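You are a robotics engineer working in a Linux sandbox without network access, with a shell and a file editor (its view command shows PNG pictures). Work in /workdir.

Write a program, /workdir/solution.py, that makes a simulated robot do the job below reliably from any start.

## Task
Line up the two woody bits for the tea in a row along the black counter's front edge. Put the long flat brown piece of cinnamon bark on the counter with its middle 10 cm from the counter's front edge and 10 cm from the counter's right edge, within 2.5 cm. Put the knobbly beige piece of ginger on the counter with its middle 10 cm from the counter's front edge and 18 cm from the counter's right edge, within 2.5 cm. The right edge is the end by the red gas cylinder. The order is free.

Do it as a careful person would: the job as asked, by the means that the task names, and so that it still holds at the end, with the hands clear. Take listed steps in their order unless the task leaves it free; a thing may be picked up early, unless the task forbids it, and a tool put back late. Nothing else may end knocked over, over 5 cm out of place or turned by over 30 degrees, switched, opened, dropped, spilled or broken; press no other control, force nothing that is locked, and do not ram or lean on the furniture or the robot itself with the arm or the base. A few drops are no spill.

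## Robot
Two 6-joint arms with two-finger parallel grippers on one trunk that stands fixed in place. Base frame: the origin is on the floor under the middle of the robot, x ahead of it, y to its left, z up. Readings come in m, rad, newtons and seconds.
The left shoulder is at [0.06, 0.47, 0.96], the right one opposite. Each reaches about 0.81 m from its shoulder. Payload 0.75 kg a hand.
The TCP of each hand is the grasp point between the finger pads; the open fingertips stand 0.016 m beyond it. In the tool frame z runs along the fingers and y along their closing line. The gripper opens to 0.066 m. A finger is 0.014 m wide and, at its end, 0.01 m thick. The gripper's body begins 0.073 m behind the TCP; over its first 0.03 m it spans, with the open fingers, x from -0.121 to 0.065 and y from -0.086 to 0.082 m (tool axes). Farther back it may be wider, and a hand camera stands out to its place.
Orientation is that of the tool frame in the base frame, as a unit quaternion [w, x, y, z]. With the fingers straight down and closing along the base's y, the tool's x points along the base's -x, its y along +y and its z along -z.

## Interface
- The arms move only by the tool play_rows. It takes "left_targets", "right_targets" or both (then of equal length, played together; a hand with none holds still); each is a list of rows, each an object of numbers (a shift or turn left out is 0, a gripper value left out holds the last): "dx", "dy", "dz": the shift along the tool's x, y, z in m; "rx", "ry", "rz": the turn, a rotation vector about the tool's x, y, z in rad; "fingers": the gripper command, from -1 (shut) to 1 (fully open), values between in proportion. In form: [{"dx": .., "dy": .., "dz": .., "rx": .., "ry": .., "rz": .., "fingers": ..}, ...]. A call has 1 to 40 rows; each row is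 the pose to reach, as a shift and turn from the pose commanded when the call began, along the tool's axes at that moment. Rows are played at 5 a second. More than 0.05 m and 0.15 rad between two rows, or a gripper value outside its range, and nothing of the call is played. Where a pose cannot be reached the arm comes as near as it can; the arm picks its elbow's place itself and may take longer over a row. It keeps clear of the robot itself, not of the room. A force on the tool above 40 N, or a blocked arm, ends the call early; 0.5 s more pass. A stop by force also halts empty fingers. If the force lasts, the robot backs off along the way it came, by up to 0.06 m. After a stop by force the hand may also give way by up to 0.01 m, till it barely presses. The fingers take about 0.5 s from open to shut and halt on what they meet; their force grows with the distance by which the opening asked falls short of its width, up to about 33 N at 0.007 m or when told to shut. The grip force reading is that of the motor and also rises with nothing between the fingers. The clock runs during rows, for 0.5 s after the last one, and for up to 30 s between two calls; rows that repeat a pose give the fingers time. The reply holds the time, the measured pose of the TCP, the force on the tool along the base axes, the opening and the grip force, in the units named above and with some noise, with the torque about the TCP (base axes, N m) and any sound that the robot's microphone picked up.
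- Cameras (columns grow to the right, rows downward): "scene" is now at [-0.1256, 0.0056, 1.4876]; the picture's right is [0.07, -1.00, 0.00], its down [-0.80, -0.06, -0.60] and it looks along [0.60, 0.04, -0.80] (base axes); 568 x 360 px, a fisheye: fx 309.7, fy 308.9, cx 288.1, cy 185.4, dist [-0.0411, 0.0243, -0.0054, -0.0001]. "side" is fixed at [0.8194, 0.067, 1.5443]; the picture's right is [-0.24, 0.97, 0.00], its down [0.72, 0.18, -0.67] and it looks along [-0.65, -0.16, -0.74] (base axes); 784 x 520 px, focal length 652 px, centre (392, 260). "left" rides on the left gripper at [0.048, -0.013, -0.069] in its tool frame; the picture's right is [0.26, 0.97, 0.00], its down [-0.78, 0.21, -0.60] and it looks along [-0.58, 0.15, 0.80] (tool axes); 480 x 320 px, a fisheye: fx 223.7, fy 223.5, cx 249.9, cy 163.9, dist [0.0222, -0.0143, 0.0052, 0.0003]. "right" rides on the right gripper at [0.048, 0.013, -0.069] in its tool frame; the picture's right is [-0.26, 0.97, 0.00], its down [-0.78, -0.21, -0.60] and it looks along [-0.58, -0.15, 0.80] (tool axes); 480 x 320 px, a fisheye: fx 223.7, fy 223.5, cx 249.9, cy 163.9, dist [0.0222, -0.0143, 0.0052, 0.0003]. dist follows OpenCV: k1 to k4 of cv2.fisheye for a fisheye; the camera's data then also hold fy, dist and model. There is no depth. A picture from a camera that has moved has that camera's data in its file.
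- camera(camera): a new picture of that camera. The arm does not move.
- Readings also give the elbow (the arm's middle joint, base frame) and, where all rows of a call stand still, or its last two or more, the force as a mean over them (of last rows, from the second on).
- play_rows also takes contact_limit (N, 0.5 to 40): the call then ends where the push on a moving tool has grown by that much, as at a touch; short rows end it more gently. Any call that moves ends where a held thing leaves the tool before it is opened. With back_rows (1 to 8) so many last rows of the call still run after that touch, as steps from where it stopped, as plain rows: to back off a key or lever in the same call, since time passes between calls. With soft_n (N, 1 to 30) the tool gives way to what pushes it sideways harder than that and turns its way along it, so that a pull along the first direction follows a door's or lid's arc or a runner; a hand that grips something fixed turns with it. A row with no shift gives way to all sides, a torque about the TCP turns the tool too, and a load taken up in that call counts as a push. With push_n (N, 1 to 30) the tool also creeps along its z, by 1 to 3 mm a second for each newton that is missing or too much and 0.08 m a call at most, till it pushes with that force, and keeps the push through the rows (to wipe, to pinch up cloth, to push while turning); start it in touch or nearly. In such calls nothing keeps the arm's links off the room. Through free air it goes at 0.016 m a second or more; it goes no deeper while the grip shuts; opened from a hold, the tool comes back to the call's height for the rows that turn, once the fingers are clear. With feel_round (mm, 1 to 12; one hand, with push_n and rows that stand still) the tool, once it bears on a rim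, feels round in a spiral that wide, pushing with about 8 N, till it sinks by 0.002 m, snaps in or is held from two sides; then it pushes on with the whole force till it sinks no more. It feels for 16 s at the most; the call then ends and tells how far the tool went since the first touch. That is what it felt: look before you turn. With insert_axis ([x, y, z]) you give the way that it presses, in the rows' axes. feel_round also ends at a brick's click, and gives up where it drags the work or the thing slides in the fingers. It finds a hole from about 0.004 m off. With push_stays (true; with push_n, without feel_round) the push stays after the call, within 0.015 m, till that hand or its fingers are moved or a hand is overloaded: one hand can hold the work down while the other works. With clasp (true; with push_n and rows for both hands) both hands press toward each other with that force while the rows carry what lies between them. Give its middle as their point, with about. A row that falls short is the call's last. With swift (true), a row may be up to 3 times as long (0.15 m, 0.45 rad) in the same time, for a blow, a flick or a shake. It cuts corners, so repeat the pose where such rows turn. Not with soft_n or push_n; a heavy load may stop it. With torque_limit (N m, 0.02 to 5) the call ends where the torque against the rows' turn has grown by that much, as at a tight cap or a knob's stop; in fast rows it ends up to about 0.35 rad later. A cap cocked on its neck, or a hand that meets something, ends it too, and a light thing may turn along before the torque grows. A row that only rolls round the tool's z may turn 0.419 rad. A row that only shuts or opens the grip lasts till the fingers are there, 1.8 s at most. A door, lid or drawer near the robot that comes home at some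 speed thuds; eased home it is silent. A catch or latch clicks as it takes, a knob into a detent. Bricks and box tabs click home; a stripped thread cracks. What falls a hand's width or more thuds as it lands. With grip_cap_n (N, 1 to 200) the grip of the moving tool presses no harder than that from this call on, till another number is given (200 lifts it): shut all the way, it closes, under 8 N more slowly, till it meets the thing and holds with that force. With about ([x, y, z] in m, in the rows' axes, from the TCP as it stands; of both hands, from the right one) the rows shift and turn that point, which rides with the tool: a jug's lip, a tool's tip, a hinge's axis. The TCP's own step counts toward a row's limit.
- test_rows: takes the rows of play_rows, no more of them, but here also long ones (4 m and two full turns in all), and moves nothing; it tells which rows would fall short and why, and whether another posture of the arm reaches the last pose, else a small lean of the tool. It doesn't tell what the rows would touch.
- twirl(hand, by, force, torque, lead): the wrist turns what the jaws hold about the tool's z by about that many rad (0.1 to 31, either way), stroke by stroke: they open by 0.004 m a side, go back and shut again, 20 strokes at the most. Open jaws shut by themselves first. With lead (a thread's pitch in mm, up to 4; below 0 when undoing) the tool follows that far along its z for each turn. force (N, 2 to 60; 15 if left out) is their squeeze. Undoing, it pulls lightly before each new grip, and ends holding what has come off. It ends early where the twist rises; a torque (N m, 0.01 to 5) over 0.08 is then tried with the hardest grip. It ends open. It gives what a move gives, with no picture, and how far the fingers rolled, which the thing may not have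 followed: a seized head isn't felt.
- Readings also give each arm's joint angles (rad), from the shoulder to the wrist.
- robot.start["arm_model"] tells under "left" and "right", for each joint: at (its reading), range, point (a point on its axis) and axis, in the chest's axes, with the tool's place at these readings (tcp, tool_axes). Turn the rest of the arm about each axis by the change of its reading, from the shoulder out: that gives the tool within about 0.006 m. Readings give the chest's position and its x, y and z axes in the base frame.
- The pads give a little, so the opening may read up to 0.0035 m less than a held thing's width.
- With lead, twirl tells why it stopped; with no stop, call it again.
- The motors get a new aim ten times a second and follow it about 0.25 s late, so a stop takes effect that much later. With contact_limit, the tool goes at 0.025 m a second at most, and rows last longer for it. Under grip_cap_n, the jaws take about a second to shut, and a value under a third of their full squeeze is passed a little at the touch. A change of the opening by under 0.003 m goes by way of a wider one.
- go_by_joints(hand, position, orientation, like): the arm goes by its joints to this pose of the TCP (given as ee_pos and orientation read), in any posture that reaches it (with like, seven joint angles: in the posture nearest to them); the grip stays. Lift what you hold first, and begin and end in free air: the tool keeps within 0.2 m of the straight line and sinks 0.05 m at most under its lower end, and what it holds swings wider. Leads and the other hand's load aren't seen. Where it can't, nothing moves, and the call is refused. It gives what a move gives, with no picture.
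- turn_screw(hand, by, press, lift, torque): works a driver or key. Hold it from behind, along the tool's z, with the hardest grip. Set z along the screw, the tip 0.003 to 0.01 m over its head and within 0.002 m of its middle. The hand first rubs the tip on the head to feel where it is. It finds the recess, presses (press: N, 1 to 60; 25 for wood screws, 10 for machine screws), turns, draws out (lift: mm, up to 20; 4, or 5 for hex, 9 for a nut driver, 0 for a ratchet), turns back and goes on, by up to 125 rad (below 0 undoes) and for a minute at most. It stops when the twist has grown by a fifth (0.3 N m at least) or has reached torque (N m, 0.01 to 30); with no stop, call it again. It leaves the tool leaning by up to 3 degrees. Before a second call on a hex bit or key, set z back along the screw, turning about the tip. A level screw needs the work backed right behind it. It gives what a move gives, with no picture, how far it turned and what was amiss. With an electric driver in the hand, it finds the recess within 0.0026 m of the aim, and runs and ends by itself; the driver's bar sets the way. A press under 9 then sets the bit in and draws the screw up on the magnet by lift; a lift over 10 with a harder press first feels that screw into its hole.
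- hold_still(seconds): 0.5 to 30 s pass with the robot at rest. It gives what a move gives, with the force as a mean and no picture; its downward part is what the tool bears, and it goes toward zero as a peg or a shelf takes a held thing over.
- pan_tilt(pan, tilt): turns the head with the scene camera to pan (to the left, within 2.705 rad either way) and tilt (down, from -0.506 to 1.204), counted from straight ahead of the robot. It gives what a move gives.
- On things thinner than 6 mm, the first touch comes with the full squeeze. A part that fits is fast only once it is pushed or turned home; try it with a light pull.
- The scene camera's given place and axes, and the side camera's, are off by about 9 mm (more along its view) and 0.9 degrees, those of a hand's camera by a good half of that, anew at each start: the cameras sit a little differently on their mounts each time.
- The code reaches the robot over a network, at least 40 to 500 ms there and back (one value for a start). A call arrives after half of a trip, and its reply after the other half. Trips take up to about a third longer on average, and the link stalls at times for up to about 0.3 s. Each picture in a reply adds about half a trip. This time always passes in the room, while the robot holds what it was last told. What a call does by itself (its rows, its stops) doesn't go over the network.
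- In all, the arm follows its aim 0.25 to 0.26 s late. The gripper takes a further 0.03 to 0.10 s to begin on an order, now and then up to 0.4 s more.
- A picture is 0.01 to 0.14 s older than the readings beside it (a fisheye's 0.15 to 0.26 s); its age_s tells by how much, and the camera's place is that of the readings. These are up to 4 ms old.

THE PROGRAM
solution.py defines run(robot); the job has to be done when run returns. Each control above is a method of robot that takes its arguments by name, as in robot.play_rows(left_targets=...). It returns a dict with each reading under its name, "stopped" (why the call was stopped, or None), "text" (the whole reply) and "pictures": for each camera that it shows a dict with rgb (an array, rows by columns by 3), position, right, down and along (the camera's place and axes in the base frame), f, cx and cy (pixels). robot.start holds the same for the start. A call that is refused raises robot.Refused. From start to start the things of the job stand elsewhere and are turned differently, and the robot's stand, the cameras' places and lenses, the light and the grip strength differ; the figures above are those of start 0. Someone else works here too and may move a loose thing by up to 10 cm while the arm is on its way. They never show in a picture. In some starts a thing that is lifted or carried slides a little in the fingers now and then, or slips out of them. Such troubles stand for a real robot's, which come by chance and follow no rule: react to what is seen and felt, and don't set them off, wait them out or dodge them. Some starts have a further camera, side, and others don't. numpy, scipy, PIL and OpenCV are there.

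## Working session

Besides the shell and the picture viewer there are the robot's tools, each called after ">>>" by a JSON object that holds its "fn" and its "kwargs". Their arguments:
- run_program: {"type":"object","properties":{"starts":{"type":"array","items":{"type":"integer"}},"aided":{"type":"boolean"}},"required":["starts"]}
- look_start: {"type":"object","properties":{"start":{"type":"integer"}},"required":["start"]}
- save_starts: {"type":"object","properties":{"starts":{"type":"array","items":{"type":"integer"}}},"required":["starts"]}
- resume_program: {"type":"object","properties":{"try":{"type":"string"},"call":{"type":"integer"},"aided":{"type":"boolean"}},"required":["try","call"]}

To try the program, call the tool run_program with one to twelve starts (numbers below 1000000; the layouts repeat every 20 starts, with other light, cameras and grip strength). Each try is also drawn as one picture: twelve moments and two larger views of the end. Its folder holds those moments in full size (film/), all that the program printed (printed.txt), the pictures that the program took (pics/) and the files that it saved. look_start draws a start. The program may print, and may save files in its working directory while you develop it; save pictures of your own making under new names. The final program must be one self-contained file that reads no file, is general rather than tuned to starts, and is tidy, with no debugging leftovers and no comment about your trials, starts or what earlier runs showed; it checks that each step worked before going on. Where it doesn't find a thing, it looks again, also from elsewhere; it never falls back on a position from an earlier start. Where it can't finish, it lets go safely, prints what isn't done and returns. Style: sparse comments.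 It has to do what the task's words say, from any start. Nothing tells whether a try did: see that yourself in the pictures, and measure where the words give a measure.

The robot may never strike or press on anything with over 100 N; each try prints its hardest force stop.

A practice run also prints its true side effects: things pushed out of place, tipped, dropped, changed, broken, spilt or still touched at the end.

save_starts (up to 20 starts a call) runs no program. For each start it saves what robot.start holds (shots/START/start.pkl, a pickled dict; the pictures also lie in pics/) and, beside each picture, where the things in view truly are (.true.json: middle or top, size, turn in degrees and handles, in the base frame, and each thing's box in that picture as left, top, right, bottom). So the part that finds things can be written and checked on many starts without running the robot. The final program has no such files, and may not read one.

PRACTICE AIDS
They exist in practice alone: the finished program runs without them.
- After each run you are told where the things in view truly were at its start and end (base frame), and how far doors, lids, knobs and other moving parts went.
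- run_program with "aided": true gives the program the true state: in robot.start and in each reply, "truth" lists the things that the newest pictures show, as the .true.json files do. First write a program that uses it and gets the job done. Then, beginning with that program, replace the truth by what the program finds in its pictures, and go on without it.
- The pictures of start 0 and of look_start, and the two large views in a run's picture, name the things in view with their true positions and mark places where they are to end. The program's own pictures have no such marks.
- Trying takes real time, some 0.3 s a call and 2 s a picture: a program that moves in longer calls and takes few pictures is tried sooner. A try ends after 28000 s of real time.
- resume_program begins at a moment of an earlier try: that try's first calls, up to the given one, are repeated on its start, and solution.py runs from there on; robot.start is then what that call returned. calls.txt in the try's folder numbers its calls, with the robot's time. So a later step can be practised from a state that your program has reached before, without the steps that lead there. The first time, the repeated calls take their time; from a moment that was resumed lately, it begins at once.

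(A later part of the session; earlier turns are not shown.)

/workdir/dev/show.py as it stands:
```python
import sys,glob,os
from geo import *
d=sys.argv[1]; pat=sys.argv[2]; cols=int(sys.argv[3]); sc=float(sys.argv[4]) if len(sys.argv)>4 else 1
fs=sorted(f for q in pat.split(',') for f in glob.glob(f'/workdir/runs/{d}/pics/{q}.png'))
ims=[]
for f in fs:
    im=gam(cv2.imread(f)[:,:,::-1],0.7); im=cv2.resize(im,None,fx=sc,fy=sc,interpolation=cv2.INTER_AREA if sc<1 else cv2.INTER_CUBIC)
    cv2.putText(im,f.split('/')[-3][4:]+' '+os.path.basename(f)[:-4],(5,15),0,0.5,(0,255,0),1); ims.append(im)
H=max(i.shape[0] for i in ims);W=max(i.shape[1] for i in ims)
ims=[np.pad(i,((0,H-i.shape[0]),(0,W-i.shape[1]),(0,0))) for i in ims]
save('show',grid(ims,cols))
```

>>> {"fn": "run_program", "kwargs": {"starts": [0,2,4,5,6,8], "aided": true}}

```text
start 0: the program ran to its end; ended at 1944 s after 1484 calls; force stops 0; side effects: none; picture: runs/012_start0/film.png
truly, at the start (base frame, m): cinnamon bark piece middle [0.353, 0.04, 0.852], turned -70.0 degrees; right counter end top [0.4, -0.07, 0.85], turned -90.0 degrees; ginger piece middle [0.397, -0.171, 0.857], turned 3.0 degrees; right burner knob middle [0.387, 0.247, 0.906], turned to 0.0 degrees (shut 0.0, open 165.0); right pan support middle [0.565, 0.229, 0.953], turned -92.0 degrees; gas hose middle [0.679, -0.238, 0.743]; gas stove middle [0.559, 0.356, 0.906], turned -92.0 degrees
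truly, at the end (base frame, m): cinnamon bark piece middle [0.292, -0.094, 0.852], turned 44.0 degrees; right counter end top [0.4, -0.07, 0.85], turned -90.0 degrees; ginger piece middle [0.296, -0.018, 0.857], turned 76.0 degrees; right burner knob middle [0.387, 0.247, 0.906], turned to 0.0 degrees (shut 0.0, open 165.0); gas stove middle [0.559, 0.356, 0.906], turned -92.0 degrees; left burner knob middle [0.395, 0.517, 0.906], turned to 0.0 degrees (shut 0.0, open 165.0); right pan support middle [0.565, 0.229, 0.953], turned -92.0 degrees; left pan support middle [0.573, 0.499, 0.953], turned -92.0 degrees; marble pestle middle [0.385, 0.69, 0.865], turned -134.0 degrees
truly, parts that move: right burner knob turns from 0 (shut) to 165 (open) degrees: 0 at the start, 0 to 0 on the way, 0 at the end; left burner knob turns from 0 (shut) to 165 (open) degrees: 0 at the start, 0 to 0 on the way, 0 at the end; right pantry cupboard door turns from 0 (shut) to 108 (open) degrees: 0 at the start, 0 to 0 on the way, 0 at the end; gas regulator switch turns from 0 (shut) to 90 (open) degrees: 90 at the start, 90 to 90 on the way, 90 at the end
The cinnamon lies 0.6 cm from its place.
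The ginger lies 0.7 cm from its place.

start 2: the program ran to its end; ended at 2614 s after 2180 calls; force stops 0; side effects: none; picture: runs/012_start2/film.png
truly, at the start (base frame, m): cinnamon bark piece middle [0.254, 0.24, 0.852], turned -70.0 degrees; right counter end top [0.4, -0.02, 0.85], turned -90.0 degrees; ginger piece middle [0.383, 0.055, 0.857], turned 25.0 degrees; right burner knob middle [0.387, 0.297, 0.906], turned to 0.0 degrees (shut 0.0, open 165.0); right pan support middle [0.565, 0.279, 0.953], turned -92.0 degrees; gas stove middle [0.559, 0.406, 0.906], turned -92.0 degrees; left burner knob middle [0.395, 0.566, 0.906], turned to 0.0 degrees (shut 0.0, open 165.0)
truly, at the end (base frame, m): cinnamon bark piece middle [0.303, -0.047, 0.852], turned -113.0 degrees; right counter end top [0.4, -0.02, 0.85], turned -90.0 degrees; ginger piece middle [0.487, 0.032, 0.855], turned -142.0 degrees; right burner knob middle [0.387, 0.297, 0.906], turned to 0.0 degrees (shut 0.0, open 165.0); right pan support middle [0.565, 0.279, 0.953], turned -92.0 degrees; gas stove middle [0.559, 0.406, 0.906], turned -92.0 degrees; left burner knob middle [0.395, 0.566, 0.906], turned to 0.0 degrees (shut 0.0, open 165.0); left pan support middle [0.573, 0.549, 0.953], turned -92.0 degrees
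truly, parts that move: right burner knob turns from 0 (shut) to 165 (open) degrees: 0 at the start, 0 to 0 on the way, 0 at the end; left burner knob turns from 0 (shut) to 165 (open) degrees: 0 at the start, 0 to 0 on the way, 0 at the end; right pantry cupboard door turns from 0 (shut) to 108 (open) degrees: 0 at the start, 0 to 0 on the way, 0 at the end; gas regulator switch turns from 0 (shut) to 90 (open) degrees: 90 at the start, 90 to 90 on the way, 90 at the end
the right hand does not see the ginger; looking again
the right hand does not see the ginger; looking again
the right hand does not see the ginger; looking again
the right hand does not see the ginger; looking again
the right hand does not see the ginger; looking again
The cinnamon lies 1.0 cm from its place.
The ginger lies 0.1 cm from its place.

start 4: the program ran to its end; ended at 3068 s after 2106 calls; force stops 0; side effects: none; picture: runs/012_start4/film.png
truly, at the start (base frame, m): cinnamon bark piece middle [0.333, 0.077, 0.852], turned -70.0 degrees; right counter end top [0.4, -0.02, 0.85], turned -90.0 degrees; ginger piece middle [0.369, -0.104, 0.857], turned -69.0 degrees; right burner knob middle [0.387, 0.297, 0.906], turned to 0.0 degrees (shut 0.0, open 165.0); right pan support middle [0.565, 0.279, 0.953], turned -92.0 degrees; gas stove middle [0.559, 0.406, 0.906], turned -92.0 degrees; gas hose middle [0.679, -0.189, 0.743]
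truly, at the end (base frame, m): cinnamon bark piece middle [0.304, -0.051, 0.852], turned 4.0 degrees; right counter end top [0.4, -0.02, 0.85], turned -90.0 degrees; ginger piece middle [0.306, 0.03, 0.855], turned 128.0 degrees; right burner knob middle [0.387, 0.297, 0.906], turned to 0.0 degrees (shut 0.0, open 165.0); right pan support middle [0.565, 0.279, 0.953], turned -92.0 degrees; gas stove middle [0.559, 0.406, 0.906], turned -92.0 degrees; left burner knob middle [0.395, 0.566, 0.906], turned to 0.0 degrees (shut 0.0, open 165.0); left pan support middle [0.573, 0.549, 0.953], turned -92.0 degrees
truly, parts that move: right burner knob turns from 0 (shut) to 165 (open) degrees: 0 at the start, 0 to 0 on the way, 0 at the end; left burner knob turns from 0 (shut) to 165 (open) degrees: 0 at the start, 0 to 0 on the way, 0 at the end; right pantry cupboard door turns from 0 (shut) to 108 (open) degrees: 0 at the start, 0 to 0 on the way, 0 at the end; gas regulator switch turns from 0 (shut) to 90 (open) degrees: 90 at the start, 90 to 90 on the way, 90 at the end
The cinnamon lies 0.2 cm from its place.
The ginger lies 0.2 cm from its place.

start 5: the program ran to its end; ended at 1098 s after 901 calls; force stops 0; side effects: none; picture: runs/012_start5/film.png
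truly, at the start (base frame, m): cinnamon bark piece middle [0.281, 0.175, 0.852], turned -70.0 degrees; right counter end top [0.4, -0.02, 0.85], turned -90.0 degrees; ginger piece middle [0.375, 0.037, 0.857], turned 75.0 degrees; right burner knob middle [0.387, 0.297, 0.906], turned to 0.0 degrees (shut 0.0, open 165.0); right pan support middle [0.565, 0.279, 0.953], turned -92.0 degrees; gas stove middle [0.559, 0.406, 0.906], turned -92.0 degrees; left burner knob middle [0.395, 0.566, 0.906], turned to 0.0 degrees (shut 0.0, open 165.0); left pan support middle [0.573, 0.549, 0.953], turned -92.0 degrees
truly, at the end (base frame, m): cinnamon bark piece middle [0.294, -0.053, 0.852], turned -128.0 degrees; right counter end top [0.4, -0.02, 0.85], turned -90.0 degrees; ginger piece middle [0.299, 0.025, 0.857], turned 110.0 degrees; right burner knob middle [0.387, 0.297, 0.906], turned to 0.0 degrees (shut 0.0, open 165.0); right pan support middle [0.565, 0.279, 0.953], turned -92.0 degrees; gas stove middle [0.559, 0.406, 0.906], turned -92.0 degrees; left burner knob middle [0.395, 0.566, 0.906], turned to 0.0 degrees (shut 0.0, open 165.0); left pan support middle [0.573, 0.549, 0.953], turned -92.0 degrees
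truly, parts that move: right burner knob turns from 0 (shut) to 165 (open) degrees: 0 at the start, 0 to 0 on the way, 0 at the end; left burner knob turns from 0 (shut) to 165 (open) degrees: 0 at the start, 0 to 0 on the way, 0 at the end; right pantry cupboard door turns from 0 (shut) to 108 (open) degrees: 0 at the start, 0 to 0 on the way, 0 at the end; gas regulator switch turns from 0 (shut) to 90 (open) degrees: 90 at the start, 90 to 90 on the way, 90 at the end
The cinnamon lies 0.7 cm from its place.
The ginger lies 0.0 cm from its place.

start 6: the program ran to its end; ended at 1298 s after 1050 calls; force stops 0; side effects: none; picture: runs/012_start6/film.png
truly, at the start (base frame, m): cinnamon bark piece middle [0.271, 0.27, 0.852], turned -70.0 degrees; right counter end top [0.4, -0.02, 0.85], turned -90.0 degrees; ginger piece middle [0.382, 0.047, 0.857], turned 75.0 degrees; right burner knob middle [0.387, 0.297, 0.906], turned to 0.0 degrees (shut 0.0, open 165.0); right pan support middle [0.565, 0.279, 0.953], turned -92.0 degrees; gas stove middle [0.559, 0.406, 0.906], turned -92.0 degrees; left burner knob middle [0.395, 0.566, 0.906], turned to 0.0 degrees (shut 0.0, open 165.0); left pan support middle [0.573, 0.549, 0.953], turned -92.0 degrees
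truly, at the end (base frame, m): cinnamon bark piece middle [0.496, -0.045, 0.852], turned -145.0 degrees; right counter end top [0.4, -0.02, 0.85], turned -90.0 degrees; ginger piece middle [0.303, 0.176, 0.856], turned 150.0 degrees; right burner knob middle [0.387, 0.297, 0.906], turned to 0.0 degrees (shut 0.0, open 165.0); right pan support middle [0.565, 0.279, 0.953], turned -92.0 degrees; gas stove middle [0.559, 0.406, 0.906], turned -92.0 degrees; left burner knob middle [0.395, 0.566, 0.906], turned to 0.0 degrees (shut 0.0, open 165.0); left pan support middle [0.573, 0.549, 0.953], turned -92.0 degrees
truly, parts that move: right burner knob turns from 0 (shut) to 165 (open) degrees: 0 at the start, 0 to 0 on the way, 0 at the end; left burner knob turns from 0 (shut) to 165 (open) degrees: 0 at the start, 0 to 0 on the way, 0 at the end; right pantry cupboard door turns from 0 (shut) to 108 (open) degrees: 0 at the start, 0 to 0 on the way, 0 at the end; gas regulator switch turns from 0 (shut) to 90 (open) degrees: 90 at the start, 90 to 90 on the way, 90 at the end
the right hand does not see the ginger; looking again
the right hand does not see the ginger; looking again
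stopped in row 2 (left hand): the held thing left the tool; the commanded pose is now the measured one; looking again
the right hand does not see the ginger; looking again
The cinnamon lies 1.1 cm from its place.
The ginger lies 0.7 cm from its place.

start 8: the program ran to its end; ended at 2505 s after 2092 calls; force stops 0; side effects: none; picture: runs/012_start8/film.png
truly, at the start (base frame, m): cinnamon bark piece middle [0.263, 0.014, 0.852], turned -70.0 degrees; right counter end top [0.4, -0.07, 0.85], turned -90.0 degrees; ginger piece middle [0.377, -0.106, 0.857], turned 90.0 degrees; right burner knob middle [0.387, 0.247, 0.906], turned to 0.0 degrees (shut 0.0, open 165.0); right pan support middle [0.565, 0.229, 0.953], turned -92.0 degrees; gas stove middle [0.559, 0.356, 0.906], turned -92.0 degrees; left burner knob middle [0.395, 0.516, 0.906], turned to 0.0 degrees (shut 0.0, open 165.0)
truly, at the end (base frame, m): cinnamon bark piece middle [0.306, -0.102, 0.852], turned -150.0 degrees; right counter end top [0.4, -0.07, 0.85], turned -90.0 degrees; ginger piece middle [0.561, -0.032, 0.857], turned 20.0 degrees; right burner knob middle [0.387, 0.247, 0.906], turned to 0.0 degrees (shut 0.0, open 165.0); right pan support middle [0.565, 0.229, 0.953], turned -92.0 degrees; gas stove middle [0.559, 0.356, 0.906], turned -92.0 degrees; left burner knob middle [0.395, 0.516, 0.906], turned to 0.0 degrees (shut 0.0, open 165.0); left pan support middle [0.573, 0.499, 0.953], turned -92.0 degrees; marble pestle middle [0.385, 0.69, 0.865], turned -134.0 degrees
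truly, parts that move: right burner knob turns from 0 (shut) to 165 (open) degrees: 0 at the start, 0 to 0 on the way, 0 at the end; left burner knob turns from 0 (shut) to 165 (open) degrees: 0 at the start, 0 to 0 on the way, 0 at the end; right pantry cupboard door turns from 0 (shut) to 108 (open) degrees: 0 at the start, 0 to 0 on the way, 0 at the end; gas regulator switch turns from 0 (shut) to 90 (open) degrees: 90 at the start, 90 to 90 on the way, 90 at the end
The cinnamon lies 0.5 cm from its place.
The ginger lies 0.1 cm from its place.
```

```bash
cd /workdir/dev; python summ.py 012
```

```text
012_start0 F20 cRe20(41) gRw5(20) cRw5(7) gRw10(20) > cRw15 
   TROUBLE the cinnamon is not in the fingers
   cRw15 
   TROUBLE the cinnamon is not in the fingers
   cRw15 
   MOVED 375 cinnamon [0.342, 0.036, 0.852] -138.0 -> [0.342, 0.038, 0.858] -138.0 88
   TROUBLE the cinnamon is not in the fingers
   MOVED 376 cinnamon [0.342, 0.038, 0.858] -138.0 -> [0.341, 0.039, 0.853] -138.0 47
   cRw15 
   MOVED 413 cinnamon [0.34, 0.039, 0.852] -139.0 -> [0.338, 0.044, 0.854] -139.0 91
   TROUBLE the cinnamon is not in the fingers
   cRw15 
   TROUBLE the cinnamon is not in the fingers
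   cLw15 
   TROUBLE the cinnamon is not in the fingers
   cRw15 
   TROUBLE the cinnamon is not in the fingers
   cLw20 
   TROUBLE the cinnamon is not in the fingers
   cLw20 
   MOVED 611 cinnamon [0.334, 0.053, 0.852] -136.0 -> [0.345, 0.06, 0.852] -146.0 3
   TROUBLE the cinnamon is not in the fingers
   cLw25(6) cRw0(7) gRw5(19) 0.1 0.2 cRw0(7) gRw10(20) > cRw5(7) gLe10(26) 0.3 0.1 cRw5(7) gRw10(21) > cRw35 
   TROUBLE the right hand does not see the cinnamon
   cRw35 
   TROUBLE the right hand does not see the cinnamon
   cRw35 
   TROUBLE the right hand does not see the cinnamon
   cRw35 
   TROUBLE the right hand does not come level
   cRw35 
   TROUBLE the right hand does not see the cinnamon
   cRw35 
   TROUBLE the right hand does not see the cinnamon
   cRw35 
   TROUBLE the right hand does not see the cinnamon
   cRw35 
   TROUBLE the right hand does not see the cinnamon
   cRw35 
   TROUBLE the right hand does not see the cinnamon
   cRw35 
   TROUBLE the right hand does not see the cinnamon
   cRw35 
   TROUBLE the right hand does not see the cinnamon
   cRw35 
   TROUBLE the right hand does not see the cinnamon
   cRw35 
   TROUBLE the right hand does not see the cinnamon
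   cRw30 
   TROUBLE the cinnamon is not in the fingers
   cRw30 
   MOVED 1389 cinnamon [0.487, 0.019, 0.854] 48.0 -> [0.482, 0.023, 0.852] 49.0 1
  (6) gRw20 
   MOVED 1457 ginger p [0.417, 0.006, 0.857] 83.0 -> [0.41, 0.009, 0.857] 76.0 0
  (20) 0.8 0.6
012_start2 F23 cLw10(7) gRw30 
   TROUBLE the right hand does not see the ginger
   gRe30 
   TROUBLE the right hand does not see the ginger
   gRw30 
   TROUBLE the right hand does not see the ginger
   gRw30 
   TROUBLE the right hand does not see the ginger
   gRe30 
   TROUBLE the right hand does not see the ginger
   gLw30 
   MOVED 156 ginger p [0.383, 0.055, 0.857] 25.0 -> [0.386, 0.06, 0.858] 53.0 10
  (20) gLe0(26) cRw0(7) gLw5 
   MOVED 341 ginger p [0.305, 0.032, 0.857] -21.0 -> [0.31, 0.032, 0.857] 2.0 0
  (19) > cRw0(6) gRw25 
   MOVED 466 ginger p [0.373, 0.032, 0.857] 47.0 -> [0.394, 0.034, 0.855] -48.0 138
   TROUBLE the ginger is not in the fingers
   gRe25 
   MOVED 502 ginger p [0.394, 0.034, 0.855] -48.0 -> [0.404, 0.051, 0.855] -124.0 138
   TROUBLE the ginger is not in the fingers
   gRw30 
   TROUBLE the right hand does not see the ginger
   gRw30 
   TROUBLE the right hand does not see the ginger
   gRw30 
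   TROUBLE the right hand does not see the ginger
   gLw30 
   TROUBLE the left hand does not see the ginger
   gRw30 
   TROUBLE the right hand does not see the ginger
   gLw30 
   TROUBLE the left hand does not see the ginger
   gRe30(12) 
   TROUBLE the ginger is not in the fingers
   gRw30 
   TROUBLE the right hand does not see the ginger
   gRw35 
   TROUBLE the right hand does not see the ginger
   gLw35 
   TROUBLE the left hand does not see the ginger
   gRw35 
   TROUBLE the right hand does not see the ginger
   gRw30' 
   MOVED 951 ginger p [0.403, 0.053, 0.855] -118.0 -> [0.407, 0.059, 0.855] -135.0 138
   TROUBLE the ginger is not in the fingers
   gRe35 
   TROUBLE the right hand does not see the ginger
   0.6 
   Not done: the ginger lies 10.3 cm from its place.
   cRw0(6) gRw35 
   TROUBLE the right hand does not see the ginger
   > cRw0(7) gRw35 
   TROUBLE the right hand does not see the ginger
   gRw35 
   TROUBLE the right hand does not see the ginger
   gRw30 
   TROUBLE the right hand does not see the ginger
   gRw35 
   TROUBLE the right hand does not see the ginger
   gLw35 
   TROUBLE the left hand does not see the ginger
   gRw30 
   TROUBLE the right hand does not see the ginger
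   gRe30 
   TROUBLE the right hand does not see the ginger
   gRw35 
   TROUBLE the right hand does not see the ginger
   gLw35 
   TROUBLE the left hand does not see the ginger
   gRw30(17) 0.5 0.4 cRw5(7) gRw15(17) > cRw5(6) gRw35 
   TROUBLE the right hand does not see the ginger
   gRw35 
   TROUBLE the right hand does not see the ginger
   gRe35 
   TROUBLE the right hand does not see the ginger
   gRw35 
   TROUBLE the right hand does not see the ginger
   gRe35 
   TROUBLE the right hand does not see the ginger
   gRw35 
   TROUBLE the right hand does not see the ginger
   gRe35 
   TROUBLE the right hand does not see the ginger
   gRw35 
   TROUBLE the right hand does not see the ginger
   gRe35 
   TROUBLE the right hand does not see the ginger
   gRw35 
   TROUBLE the right hand does not see the ginger
   gRe35 
   TROUBLE the right hand does not see the ginger
   gRw35 
   TROUBLE the right hand does not see the ginger
   gRe35 
   TROUBLE the right hand does not see the ginger
   gRw35 
   TROUBLE the right hand does not see the ginger
   gRe35 
   TROUBLE the right hand does not see the ginger
   0.3 
   Not done: the ginger lies 17.9 cm from its place.
  
012_start4 F19 cLe10 
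   MOVED 41 cinnamon [0.333, 0.077, 0.852] -70.0 -> [0.331, 0.084, 0.852] -71.0 1
  (41) gRw5(20) cRw5(7) gRw10(23) 
   MOVED 224 ginger p [0.302, 0.03, 0.895] -110.0 -> [0.414, 0.038, 0.856] 136.0 148
   STOP 224 stopped in row 10 (right hand): the held thing left the tool; the commanded pose is now th [3.2, 2.3, -0.2]
   TROUBLE stopped in row 10 (right hand): the held thing left the tool; the commanded pose is now the measured o
   > cLw10 
   MOVED 286 cinnamon [0.277, 0.125, 0.852] -135.0 -> [0.272, 0.129, 0.852] -136.0 0
  (8) cRw0(7) gRw25' 
   MOVED 452 ginger p [0.414, 0.038, 0.856] 136.0 -> [0.409, 0.06, 0.855] 103.0 138
   TROUBLE the ginger is not in the fingers
   gRe30 
   TROUBLE the right hand does not see the ginger
   gRe30 
   TROUBLE the right hand does not see the ginger
   gRe30 
   TROUBLE the right hand does not see the ginger
   gRe30 
   TROUBLE the right hand does not see the ginger
   gRe30 
   TROUBLE the right hand does not see the ginger
   gRe30 
   TROUBLE the right hand does not see the ginger
   gRe30 
   TROUBLE the right hand does not see the ginger
   gRe30 
   TROUBLE the right hand does not see the ginger
   gRe30 
   TROUBLE the right hand does not see the ginger
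   gRe35 
   TROUBLE the right hand does not see the ginger
   gRe35 
   TROUBLE the right hand does not see the ginger
   gRe30 
   TROUBLE the right hand does not see the ginger
   gRe30 
   TROUBLE the right hand does not see the ginger
   0.3 
   Not done: the ginger lies 10.5 cm from its place.
   cRw5(7) gRe30 
   TROUBLE the right hand does not see the ginger
   > cRw10(6) gRe30 
   TROUBLE the right hand does not see the ginger
   gRe30 
   TROUBLE the right hand does not see the ginger
   gRe30 
   TROUBLE the right hand does not see the ginger
   gRe30 
   TROUBLE the right hand does not see the ginger
   gRe30 
   TROUBLE the right hand does not see the ginger
   gRe30 
   TROUBLE the right hand does not see the ginger
   gRe30 
   TROUBLE the right hand does not see the ginger
   gRe30 
   TROUBLE the right hand does not see the ginger
   gRe30 
   TROUBLE the right hand does not see the ginger
   gRe30 
   TROUBLE the right hand does not see the ginger
   gRe30 
   TROUBLE the right hand does not see the ginger
   gRe30 
   TROUBLE the right hand does not see the ginger
   gRe35'(24) 0.1 0.3 cRw5(7) gRw10(17) > cRw0(7) gLw25' 
   MOVED 2013 ginger p [0.337, -0.062, 0.855] 76.0 -> [0.34, -0.053, 0.855] 98.0 138
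  (17) cRw0(7) 0.2 0.3
012_start5 F18 cLw10(7) gRw25 
   MOVED 90 ginger p [0.375, 0.037, 0.857] 75.0 -> [0.382, 0.032, 0.857] 75.0 1
  (22) cRw0(7) gRw10(21) > cRw0 
   MOVED 279 cinnamon [0.353, -0.044, 0.852] -75.0 -> [0.346, -0.045, 0.852] -76.0 0
  (7) gRw20(19) 0.4 0.6 cRw0(6) gLw5(20) > cRw0(7) gRe15(27) 
   MOVED 594 ginger p [0.428, -0.055, 0.888] 137.0 -> [0.388, -0.029, 0.857] 104.0 0
   STOP 594 stopped in row 6 (right hand): the held thing left the tool; the commanded pose is now the [-11.0, -13.7, -2.6]
   TROUBLE stopped in row 6 (right hand): the held thing left the tool; the commanded pose is now the measured on
   gRw15(21) 0.1 0.1 cRw5(7) gLw5(20) > gLw20 
   MOVED 822 ginger p [0.303, -0.057, 0.857] 112.0 -> [0.308, -0.056, 0.857] 110.0 2
  (20) cRw30(7) 0.1 0.2
012_start6 F26 cLw10(6) gRw30 
   TROUBLE the right hand does not see the ginger
   gRw30 
   TROUBLE the right hand does not see the ginger
   gLw25(21) 
   STOP 122 stopped in row 2 (left hand): the held thing left the tool; the commanded pose is now the  [1.2, -6.2, 3.5]
   TROUBLE stopped in row 2 (left hand): the held thing left the tool; the commanded pose is now the measured one
   MOVED 138 ginger p [0.389, 0.052, 0.857] 63.0 -> [0.391, 0.058, 0.857] 66.0 0
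   gRw35 
   TROUBLE the right hand does not see the ginger
   gLw25 
   MOVED 188 ginger p [0.391, 0.058, 0.857] 66.0 -> [0.393, 0.063, 0.857] 16.0 128
  (14) cRw5 
   TROUBLE the right hand does not see the cinnamon
   gLw5 
   MOVED 264 ginger p [0.3, 0.029, 0.856] -1.0 -> [0.297, 0.034, 0.856] 9.0 146
  (17) > gRw35 
   TROUBLE the right hand does not see the ginger
   gLw35 
   TROUBLE the left hand does not see the ginger
   gLw25(15) 1.0 0.7 cRw0 
   TROUBLE the right hand does not see the cinnamon
   gLe0(25) > gRw15(17) 1.1 0.2 cRw5(7) gLw0(17) > cRw35 
   TROUBLE the right hand does not see the cinnamon
   cRw35 
   TROUBLE the right hand does not see the cinnamon
   cRw35 
   TROUBLE the right hand does not see the cinnamon
   cRw35 
   TROUBLE the right hand does not see the cinnamon
   cRw35 
   TROUBLE the right hand does not see the cinnamon
   cRw35 
   TROUBLE the right hand does not see the cinnamon
   cRw35 
   TROUBLE the right hand does not see the cinnamon
   cLe35'' 
   TROUBLE the fingers do not come down round the cinnamon
   cRw35 
   TROUBLE the right hand does not see the cinnamon
   cLe35'' 
   TROUBLE the cinnamon is not in the fingers
   cRw35 
   TROUBLE the right hand does not see the cinnamon
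   cRw35 
   TROUBLE the right hand does not see the cinnamon
   cRw35 
   TROUBLE the right hand does not see the cinnamon
   cLe35' 
   MOVED 999 cinnamon [0.508, -0.036, 0.852] -147.0 -> [0.496, -0.045, 0.852] -145.0 0
   TROUBLE the cinnamon is not in the fingers
   cRw35 
   TROUBLE the right hand does not see the cinnamon
   cLe35 
   TROUBLE the left hand does not come level
   Not done: the cinnamon lies 20.5 cm from its place.
   Not done: the ginger lies 15.4 cm from its place.
  
012_start8 F19 cRw0(6) gRw0 
   MOVED 104 ginger p [0.377, -0.106, 0.857] 90.0 -> [0.37, -0.106, 0.857] 91.0 0
  (20) cRw5(6) gRw5 
   MOVED 237 ginger p [0.303, -0.023, 0.857] 91.0 -> [0.298, -0.023, 0.857] 94.0 0
  (20) > cRw20(6) gRw25'(19) 
   STOP 391 stopped in row 4 (right hand): the held thing left the tool; the commanded pose is now the [0.1, 0.3, 0.6]
   TROUBLE stopped in row 4 (right hand): the held thing left the tool; the commanded pose is now the measured on
   gRw25 
   TROUBLE the right hand does not see the ginger
   gRw25 
   TROUBLE the right hand does not see the ginger
   gRe25 
   MOVED 529 ginger p [0.513, -0.051, 0.857] 39.0 -> [0.518, -0.046, 0.857] 40.0 0
   TROUBLE the ginger is not in the fingers
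   gRw30 
   TROUBLE the right hand does not see the ginger
   gRw25' 
   MOVED 640 ginger p [0.518, -0.046, 0.857] 40.0 -> [0.524, -0.05, 0.859] 37.0 18
  (14) 
   MOVED 642 ginger p [0.524, -0.051, 0.859] 36.0 -> [0.521, -0.043, 0.857] 71.0 0
   STOP 642 stopped in row 4 (right hand): the held thing left the tool; the commanded pose is now the [5.2, 5.0, 4.1]
   TROUBLE stopped in row 4 (right hand): the held thing left the tool; the commanded pose is now the measured on
   gRw30 
   TROUBLE the ginger is not in the fingers
   gRw30 
   TROUBLE the ginger is not in the fingers
   gRw30 
   TROUBLE the ginger is not in the fingers
   gRw30 
   TROUBLE the right hand does not see the ginger
   gRw25 
   TROUBLE the right hand does not see the ginger
   gRw25 
   TROUBLE the right hand does not see the ginger
   gRe35 
   TROUBLE the ginger is not in the fingers
   gRw30 
   TROUBLE the ginger is not in the fingers
   gRw30 
   TROUBLE the right hand does not see the ginger
   0.1 
   Not done: the ginger lies 21.7 cm from its place.
   cRw0(6) gRw25 
   MOVED 1189 ginger p [0.521, -0.043, 0.857] 72.0 -> [0.54, -0.031, 0.857] 16.0 0
   TROUBLE the ginger is not in the fingers
   > cRw0(6) gRw30 
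   TROUBLE the right hand does not see the ginger
   gRe35 
   TROUBLE the right hand does not see the ginger
   gRw35 
   TROUBLE the right hand does not see the ginger
   gRw30 
   TROUBLE the right hand does not see the ginger
   gRe30 
   TROUBLE the right hand does not see the ginger
   gRw30 
   TROUBLE the right hand does not see the ginger
   gRe30 
   TROUBLE the right hand does not see the ginger
   gRw35 
   TROUBLE the right hand does not see the ginger
   gRw30 
   TROUBLE the right hand does not see the ginger
   gRw35 
   TROUBLE the right hand does not see the ginger
   gRe35 
   TROUBLE the right hand does not see the ginger
   gRw35 
   TROUBLE the right hand does not see the ginger
   gRe30 
   TROUBLE the right hand does not see the ginger
   gRw30 
   TROUBLE the right hand does not see the ginger
   gRe35 
   TROUBLE the right hand does not see the ginger
   0.2 
   Not done: the ginger lies 23.4 cm from its place.
   cRw0(7) gRw30 
   TROUBLE the right hand does not see the ginger
   > cRw0(7) gRw30 
   TROUBLE the right hand does not come level
   gRw35 
   TROUBLE the right hand does not see the ginger
   gRe30 
   MOVED 1698 ginger p [0.54, -0.031, 0.857] 16.0 -> [0.549, -0.029, 0.857] 16.0 0
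   TROUBLE the ginger is not in the fingers
   gRw30 
   TROUBLE the right hand does not come level
   gRe35 
   TROUBLE the ginger is not in the fingers
   gRw30 
   TROUBLE the right hand does not see the ginger
   gRw30'' 
   MOVED 1922 ginger p [0.549, -0.029, 0.857] 16.0 -> [0.561, -0.032, 0.857] 20.0 0
   TROUBLE the ginger is not in the fingers
   gRe35 
   TROUBLE the right hand does not see the ginger
   gRw35 
   TROUBLE the right hand does not see the ginger
   gRw35 
   TROUBLE the right hand does not see the ginger
   gRe35 
   TROUBLE the right hand does not see the ginger
   gRe35 
   TROUBLE the right hand does not see the ginger
   gRw35 
   TROUBLE the right hand does not see the ginger
   gRe35 
   TROUBLE the right hand does not see the ginger
   gRw35 
   TROUBLE the right hand does not see the ginger
   0.8 
   Not done: the ginger lies 25.3 cm from its place.
  
cinnamon goal err mean [1.7 2. ] sd [2.5 2.4] max [4.6 5.1] 6
ginger goal err mean [0.3 1.3] sd [4.  2.9] max [6.4 5.2] 6
{('c', 'end', True): [1, 4], ('g', 'wide', False): [15, 1], ('c', 'wide', False): [34, 2], ('c', 'wide', True): [4, 35], ('g', 'end', False): [3, 0], ('g', 'wide', True): [12, 72], ('g', 'end', True): [1, 54], ('c', 'end', False): [1, 0]}
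```

```bash
cd /workdir/runs/012_start2; grep -n "camera" trace.txt | sed -n '10,15p;28,52p' | cut -c1-50 | tr '\n' ' '; ls pics | head -70 | grep png | tr '\n' ' '; cd ../012_start8; sed -n '/AGAIN/,$p' notes.txt | grep -v ^touch | sed -n 9,45p | cut -c1-170
```

```text
64:64 camera {'camera': 'scene'} [('cinn', [0.305, 68:68 camera {'camera': 'right'} [('cinn', [0.305, 69:69 camera {'camera': 'right'} [('cinn', [0.305, 75:75 camera {'camera': 'scene'} [('cinn', [0.305, 79:79 camera {'camera': 'right'} [('cinn', [0.305, 80:80 camera {'camera': 'right'} [('cinn', [0.305, 128:128 camera {'camera': 'left'} [('cinn', [0.305 131:131 camera {'camera': 'left'} [('cinn', [0.305 134:134 camera {'camera': 'left'} [('cinn', [0.305 155:155 camera {'camera': 'left'} [('cinn', [0.305 183:183 camera {'camera': 'scene'} [('cinn', [0.30 187:187 camera {'camera': 'left'} [('cinn', [0.305 189:189 camera {'camera': 'left'} [('cinn', [0.305 191:191 camera {'camera': 'left'} [('cinn', [0.305 194:194 camera {'camera': 'left'} [('cinn', [0.305 197:197 camera {'camera': 'left'} [('cinn', [0.305 215:215 camera {'camera': 'left'} [('cinn', [0.305 249:249 camera {'camera': 'scene'} [('cinn', [0.30 253:253 camera {'camera': 'right'} [('cinn', [0.30 255:255 camera {'camera': 'right'} [('cinn', [0.30 257:257 camera {'camera': 'right'} [('cinn', [0.30 260:260 camera {'camera': 'right'} [('cinn', [0.30 263:263 camera {'camera': 'right'} [('cinn', [0.30 279:279 camera {'camera': 'right'} [('cinn', [0.30 311:311 camera {'camera': 'scene'} [('cinn', [0.26 315:315 camera {'camera': 'left'} [('cinn', [0.263 317:317 camera {'camera': 'left'} [('cinn', [0.263 319:319 camera {'camera': 'left'} [('cinn', [0.263 322:322 camera {'camera': 'left'} [('cinn', [0.263 325:325 camera {'camera': 'left'} [('cinn', [0.263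 340:340 camera {'camera': 'left'} [('cinn', [0.263 000_left.png 000_right.png 000_scene.png 000_side.png 003_right.png 007_left.png 010_scene.png 015_left.png 018_left.png 020_left.png 023_left.png 027_left.png 042_left.png 077_scene.png 082_right.png 083_right.png 090_scene.png 095_right.png 096_right.png 1001_right.png 1012_scene.png 1016_right.png 1018_right.png 1020_right.png 1023_right.png 1026_right.png 103_scene.png 1040_right.png 1041_right.png 1051_scene.png 1055_right.png 1057_right.png 1059_right.png 1062_right.png 1065_right.png survey 330 [ 0.187  -0.2039] [0.3527 0.4302] cinnamon 0.0999 0.1007 yaw -159 s18 err 0.9 1.7 ; ginger 0.3084 0.1613 yaw -136 s16 err -4.6 4.3 ;
grasp ginger right [43.6583 25.    ] wide cost 0.87 room 0.0427 to [0.1  0.18] [ 43.6583 -25.    ]
tilt [-0.2158  0.5076] [[ 0.5063 -0.0484] yaw 49 23x16 h0.61 s48] [ 0.4904 -0.0614  0.9343]
tilt [-0.7829  0.5955] [[ 0.508  -0.0462] yaw -137 25x14 h0.62 s40] [ 0.505  -0.0495  0.8845]
down [ 0.5089 -0.0447  0.8529] 0.0012 -0.0052
down [ 0.5137 -0.0478  0.8528] -0.0021 0.0048
shut [ 0.5098 -0.0442  0.8524] 0.0189 [0.0079 0.0081]
  STOP 391 stopped in row 4 (right hand): the held thing left the tool; the commanded pose is now the [0.1, 0.3, 0.6]
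stopped in row 4 (right hand): the held thing left the tool; the commanded pose is now the measured one; looking again
TROUBLE stopped in row 4 (right hand): the held thing left the tool; the commanded pose is now the measured one
survey 401 [ 0.187  -0.2039] [0.3527 0.4302] cinnamon 0.0996 0.1006 yaw -158 s18 err 0.6 1.6 ; ginger 0.3082 0.1524 yaw -157 s18 err -4.8 3.4 ;
grasp ginger right [12.7758 25.    ] wide cost 1.4679 room 0.029 to [0.1  0.18] [ 12.7758 -25.    ]
tilt [ 1.9213 -2.1438] [[ 0.5124 -0.0519] yaw -146 23x15 h0.62 s51] [ 0.4859 -0.0585  0.9362]
tilt [1.0327 2.9107] [[ 0.5117 -0.0503] yaw -150 25x14 h0.62 s45] [ 0.5095 -0.0518  0.8844]
tilt [-1.2491 -1.7319] [[ 0.5134 -0.0498] yaw -149 24x14 h0.62 s46] [ 0.5127 -0.0501  0.8948]
the right hand does not see the ginger; looking again
TROUBLE the right hand does not see the ginger
survey 449 [ 0.187  -0.2039] [0.3534 0.4304] cinnamon 0.0999 0.1008 yaw -158 s18 err 0.9 1.8 ; ginger 0.3082 0.1526 yaw -157 s18 err -4.8 3.6 ;
grasp ginger right [43.4185 25.    ] wide cost 2.2922 room 0.0514 to [0.1  0.18] [ 43.4185 -25.    ]
tilt [ 0.4756 -1.4011] [[ 0.5109 -0.0538] yaw -139 23x16 h0.61 s47] [ 0.4923 -0.0687  0.9357]
tilt [-1.0912  2.31  ] [[ 0.5094 -0.0536] yaw -142 24x15 h0.61 s44] [ 0.5087 -0.0545  0.8844]
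the right hand does not see the ginger; looking again
TROUBLE the right hand does not see the ginger
survey 489 [ 0.187  -0.2039] [0.3534 0.4299] cinnamon 0.0997 0.1007 yaw -158 s18 err 0.7 1.7 ; ginger 0.3080 0.1525 yaw -156 s19 err -5.0 3.5 ;
grasp ginger right [74.4658 25.    ] end cost 2.4217 room 0.0708 to [0.1  0.18] [ 74.4658 -25.    ]
tilt [-0.9145 -2.8321] [[ 0.5111 -0.061 ] yaw 46 23x17 h0.60 s44] [ 0.5013 -0.0773  0.9357]
tilt [-2.9785  1.7745] [[ 0.5097 -0.0617] yaw 46 23x16 h0.62 s39] [ 0.5092 -0.0622  0.8856]
tilt [ 0.6366 -0.8622] [[ 0.5089 -0.0616] yaw -136 22x16 h0.63 s40] [ 0.5088 -0.0622  0.8855]
down [ 0.5093 -0.0622  0.8498] 0.0024 0.0006
  MOVED 529 ginger p [0.513, -0.051, 0.857] 39.0 -> [0.518, -0.046, 0.857] 40.0 0
the ginger is not in the fingers; looking again
TROUBLE the ginger is not in the fingers
survey 538 [ 0.187  -0.2044] [0.3534 0.431 ] cinnamon 0.1004 0.1017 yaw -157 s17 err 1.4 2.7 ; ginger 0.3124 0.1565 yaw -153 s20 err -5.6 2.5 ;
grasp ginger right [ 7.1741 30.    ] wide cost 3.0138 room 0.0252 to [0.1  0.18] [  7.1741 -30.    ]
tilt [3.0591 1.5499] [[ 0.5132 -0.0477] yaw -144 24x15 h0.62 s52] [ 0.4892 -0.0557  0.9343]
tilt [0.4237 0.338 ] [[ 0.5169 -0.045 ] yaw -151 26x14 h0.62 s41] [ 0.5111 -0.0485  0.8841]
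the right hand does not see the ginger; looking again
```

```bash
cd /workdir/runs/012_start8; python - <<'E'
import os,re
pics=sorted((int(f.split('_')[0]),f) for f in os.listdir('pics') if f.endswith('.png') and not f.startswith('000'))
cams=[int(l.split()[0]) for l in open('trace.txt') if l.split()[1]=='camera']
print([(c,p[1]) for c,p in zip(cams,pics) if 340<c<535])
E
```

```text
[(341, '379_right.png'), (344, '382_right.png'), (358, '397_right.png'), (388, '428_right.png'), (401, '442_scene.png'), (405, '446_right.png'), (407, '448_right.png'), (409, '450_right.png'), (412, '453_right.png'), (415, '456_right.png'), (418, '459_right.png'), (421, '462_right.png'), (438, '480_right.png'), (439, '481_right.png'), (449, '491_scene.png'), (453, '495_right.png'), (455, '497_right.png'), (457, '499_right.png'), (460, '502_right.png'), (463, '505_right.png'), (479, '522_right.png'), (480, '523_right.png'), (489, '532_scene.png'), (493, '536_right.png'), (495, '538_right.png'), (497, '540_right.png'), (500, '543_right.png'), (503, '546_right.png'), (507, '550_right.png'), (510, '553_right.png'), (528, '572_right.png')]
```

```bash
cd /workdir/dev; python show.py 012_start8 '428_right,480_right,522_right,572_right' 3; cp ../out/show.png ../out/s1.png; python show.py 012_start2 '082_right,095_right' 3; python - <<'E'
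import cv2,numpy as np
a=cv2.imread('/workdir/out/s1.png');b=cv2.imread('/workdir/out/show.png')
a[320:,480:]=b[:,:960]; cv2.imwrite('/workdir/out/s2.png',a)
E
```

```text
(no output)
```

View /workdir/out/s2.png

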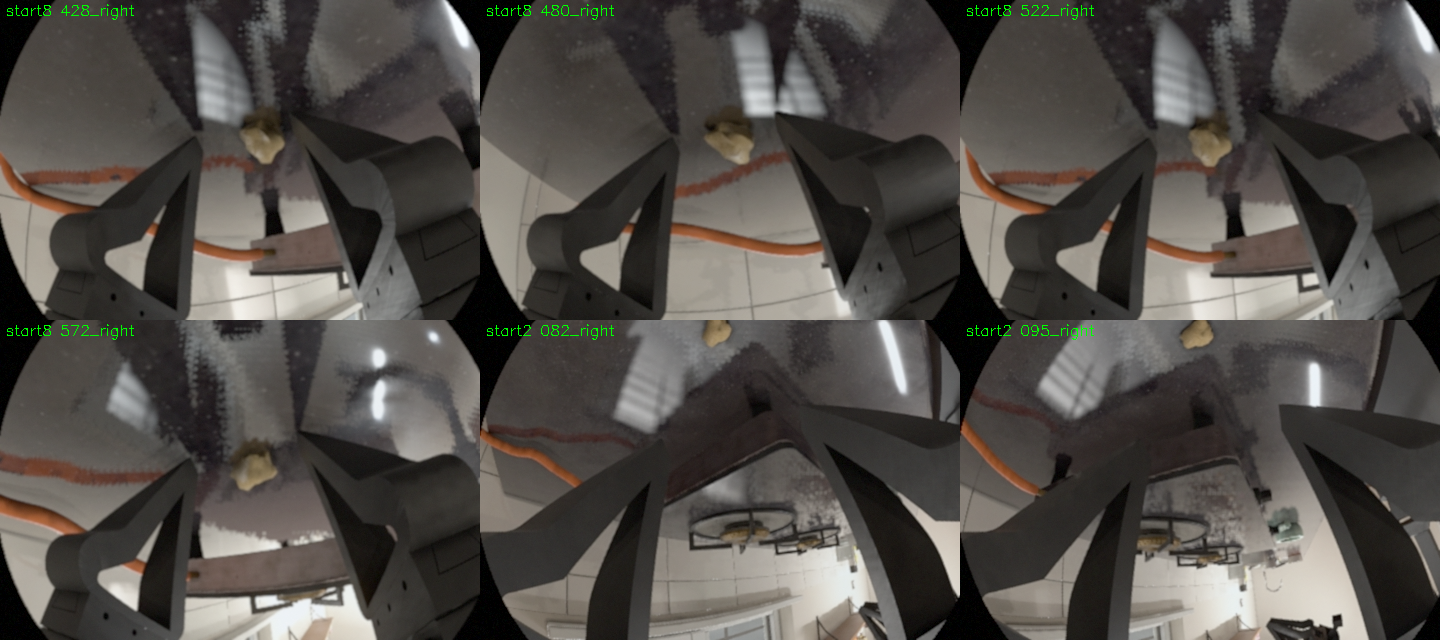

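```bash
cd /workdir/runs/012_start0; sed -n '/AGAIN/,$p' notes.txt | grep -v "^the\|^tilt\|^survey" | sed -n 1,52p | cut -c1-150 | sed -E 's/^touch .* (\S+ \S+ \S+ \S+) \[/touch \1 [/' ; grep ^survey notes.txt | sed -n 6p
```

```text
AGAIN
grasp cinnamon right [43.4418 15.    ] wide cost 2.7185 room 0.0202 to [0.1 0.1] [ 43.4418 -15.    ]
touch 2.5/10 2.5/13 2.4/14 2.6/2 [-0.3033  0.2069]
down [0.3421 0.0442 0.8526] -0.0017 -0.0003
TROUBLE the cinnamon is not in the fingers
grasp cinnamon right [41.4659 15.    ] wide cost 3.8632 room 0.0162 to [0.1 0.1] [ 41.4659 -15.    ]
touch 12.7/-6 13.5/-6 14.5/-4 14.8/-1 15.0/-3 15.5/1 15.7/2 13.4/3 13.4/3 10.8/3 8.4/2 8.0/3 6.8/3 3.7/3 2.0/6 2.0/8 2.0/10 2.0/10 2.0/11 2.0/14 1.9/-
down [0.3399 0.0439 0.8519] 0.0018 -0.0001
TROUBLE the cinnamon is not in the fingers
grasp cinnamon right [39.5144 15.    ] wide cost 4.7142 room 0.0218 to [0.1 0.1] [ 39.5144 -15.    ]
touch 2.7/9 2.7/9 2.6/14 2.8/1 [0.8023 1.7648]
down [0.3444 0.0439 0.8528] -0.0031 -0.0002
  MOVED 375 cinnamon [0.342, 0.036, 0.852] -138.0 -> [0.342, 0.038, 0.858] -138.0 88
TROUBLE the cinnamon is not in the fingers
  MOVED 376 cinnamon [0.342, 0.038, 0.858] -138.0 -> [0.341, 0.039, 0.853] -138.0 47
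grasp cinnamon right [39.351 15.   ] wide cost 5.7574 room 0.0205 to [0.1 0.1] [ 39.351 -15.   ]
touch 3.0/6 2.7/12 2.7/12 2.8/6 [-0.3106  0.3065]
down [0.341  0.045  0.8528] -0.001 0.0
  MOVED 413 cinnamon [0.34, 0.039, 0.852] -139.0 -> [0.338, 0.044, 0.854] -139.0 91
TROUBLE the cinnamon is not in the fingers
grasp cinnamon right [43.0624 15.    ] wide cost 6.7678 room 0.0218 to [0.1 0.1] [ 43.0624 -15.    ]
touch 2.2/11 2.2/10 2.2/13 2.3/4 [-0.0526  1.0306]
down [0.3396 0.0514 0.8523] -0.0019 -0.0005
TROUBLE the cinnamon is not in the fingers
grasp cinnamon left [38.4552 15.    ] wide cost 7.264 room 0.0219 to [0.1 0.1] [-51.5448 -27.    ]
touch 4.4/11 4.4/14 4.4/16 4.5/2 [-0.1563  0.0838]
down [0.332  0.0278 0.8545] -0.0002 -0.0007
TROUBLE the cinnamon is not in the fingers
grasp cinnamon right [38.949 15.   ] wide cost 8.0944 room 0.0204 to [0.1 0.1] [ 38.949 -15.   ]
touch 2.1/8 2.1/8 2.1/10 2.0/-3 [-0.6418 -1.287
down [0.3405 0.0505 0.852 ] 0.0019 0.0006
TROUBLE the cinnamon is not in the fingers
grasp cinnamon left [39.8539 20.    ] wide cost 8.0279 room 0.0214 to [0.1 0.1] [-50.1461 -28.    ]
touch 4.9/9 4.9/12 4.9/16 5.0/5 [0.1587 0.0717]
down [0.3293 0.0287 0.855 ] -0.0027 0.0001
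TROUBLE the cinnamon is not in the fingers
grasp cinnamon left [41.9133 20.    ] wide cost 8.9679 room 0.0232 to [0.1 0.1] [-48.0867 -28.    ]
touch 5.8/6 5.0/12 5.0/14 5.2/6 [ 0.31   -0.9428]
down [0.3269 0.0318 0.8552] -0.0018 0.0008
  MOVED 611 cinnamon [0.334, 0.053, 0.852] -136.0 -> [0.345, 0.06, 0.852] -146.0 3
TROUBLE the cinnamon is not in the fingers
grasp cinnamon left [30.9105 25.    ] wide cost 9.1444 room 0.0183 to [0.1 0.1] [-59.0895 -25.    ]
touch 7.4/6 6.5/8 6.5/12 6.6/3 [0.0273 0.1072]
down [0.3364 0.0404 0.8566] -0.0037 -0.0007
shut [0.3361 0.0412 0.8564] 0.0064 [-0.0209 -0.0134]
touch 10.2/9 10.2/10 10.3/14 10.4/6 [ 1.1843 -1.7312]
placed [ 0.2808 -0.1361  0.8604] [ 0.2797 -0.1344] 0.0064
grasp cinnamon right [120.1641   0.    ] wide cost 0.6761 room 0.092 to [0.1 0.1] [120.1641   0.    ]
touch 0.5/7 0.4/12 0.4/15 0.5/2 [ 0.242  -0.4814]
down [ 0.2952 -0.1249  0.8505] 0.0 0.0002
shut [ 0.2942 -0.1254  0.8503] 0.0069 [-0.001   0.0109]
touch 0.9/5 0.4/10 0.1/14 0.2/5 [-0.0665  0.1968]
survey 256 [ 0.1916 -0.2105] [0.36   0.4352] cinnamon 0.1443 0.2412 yaw -137 s17 err 3.3 3.2 ; ginger 0.0884 0.2157 yaw -137 s36 err 2.4 2.7 ;
```

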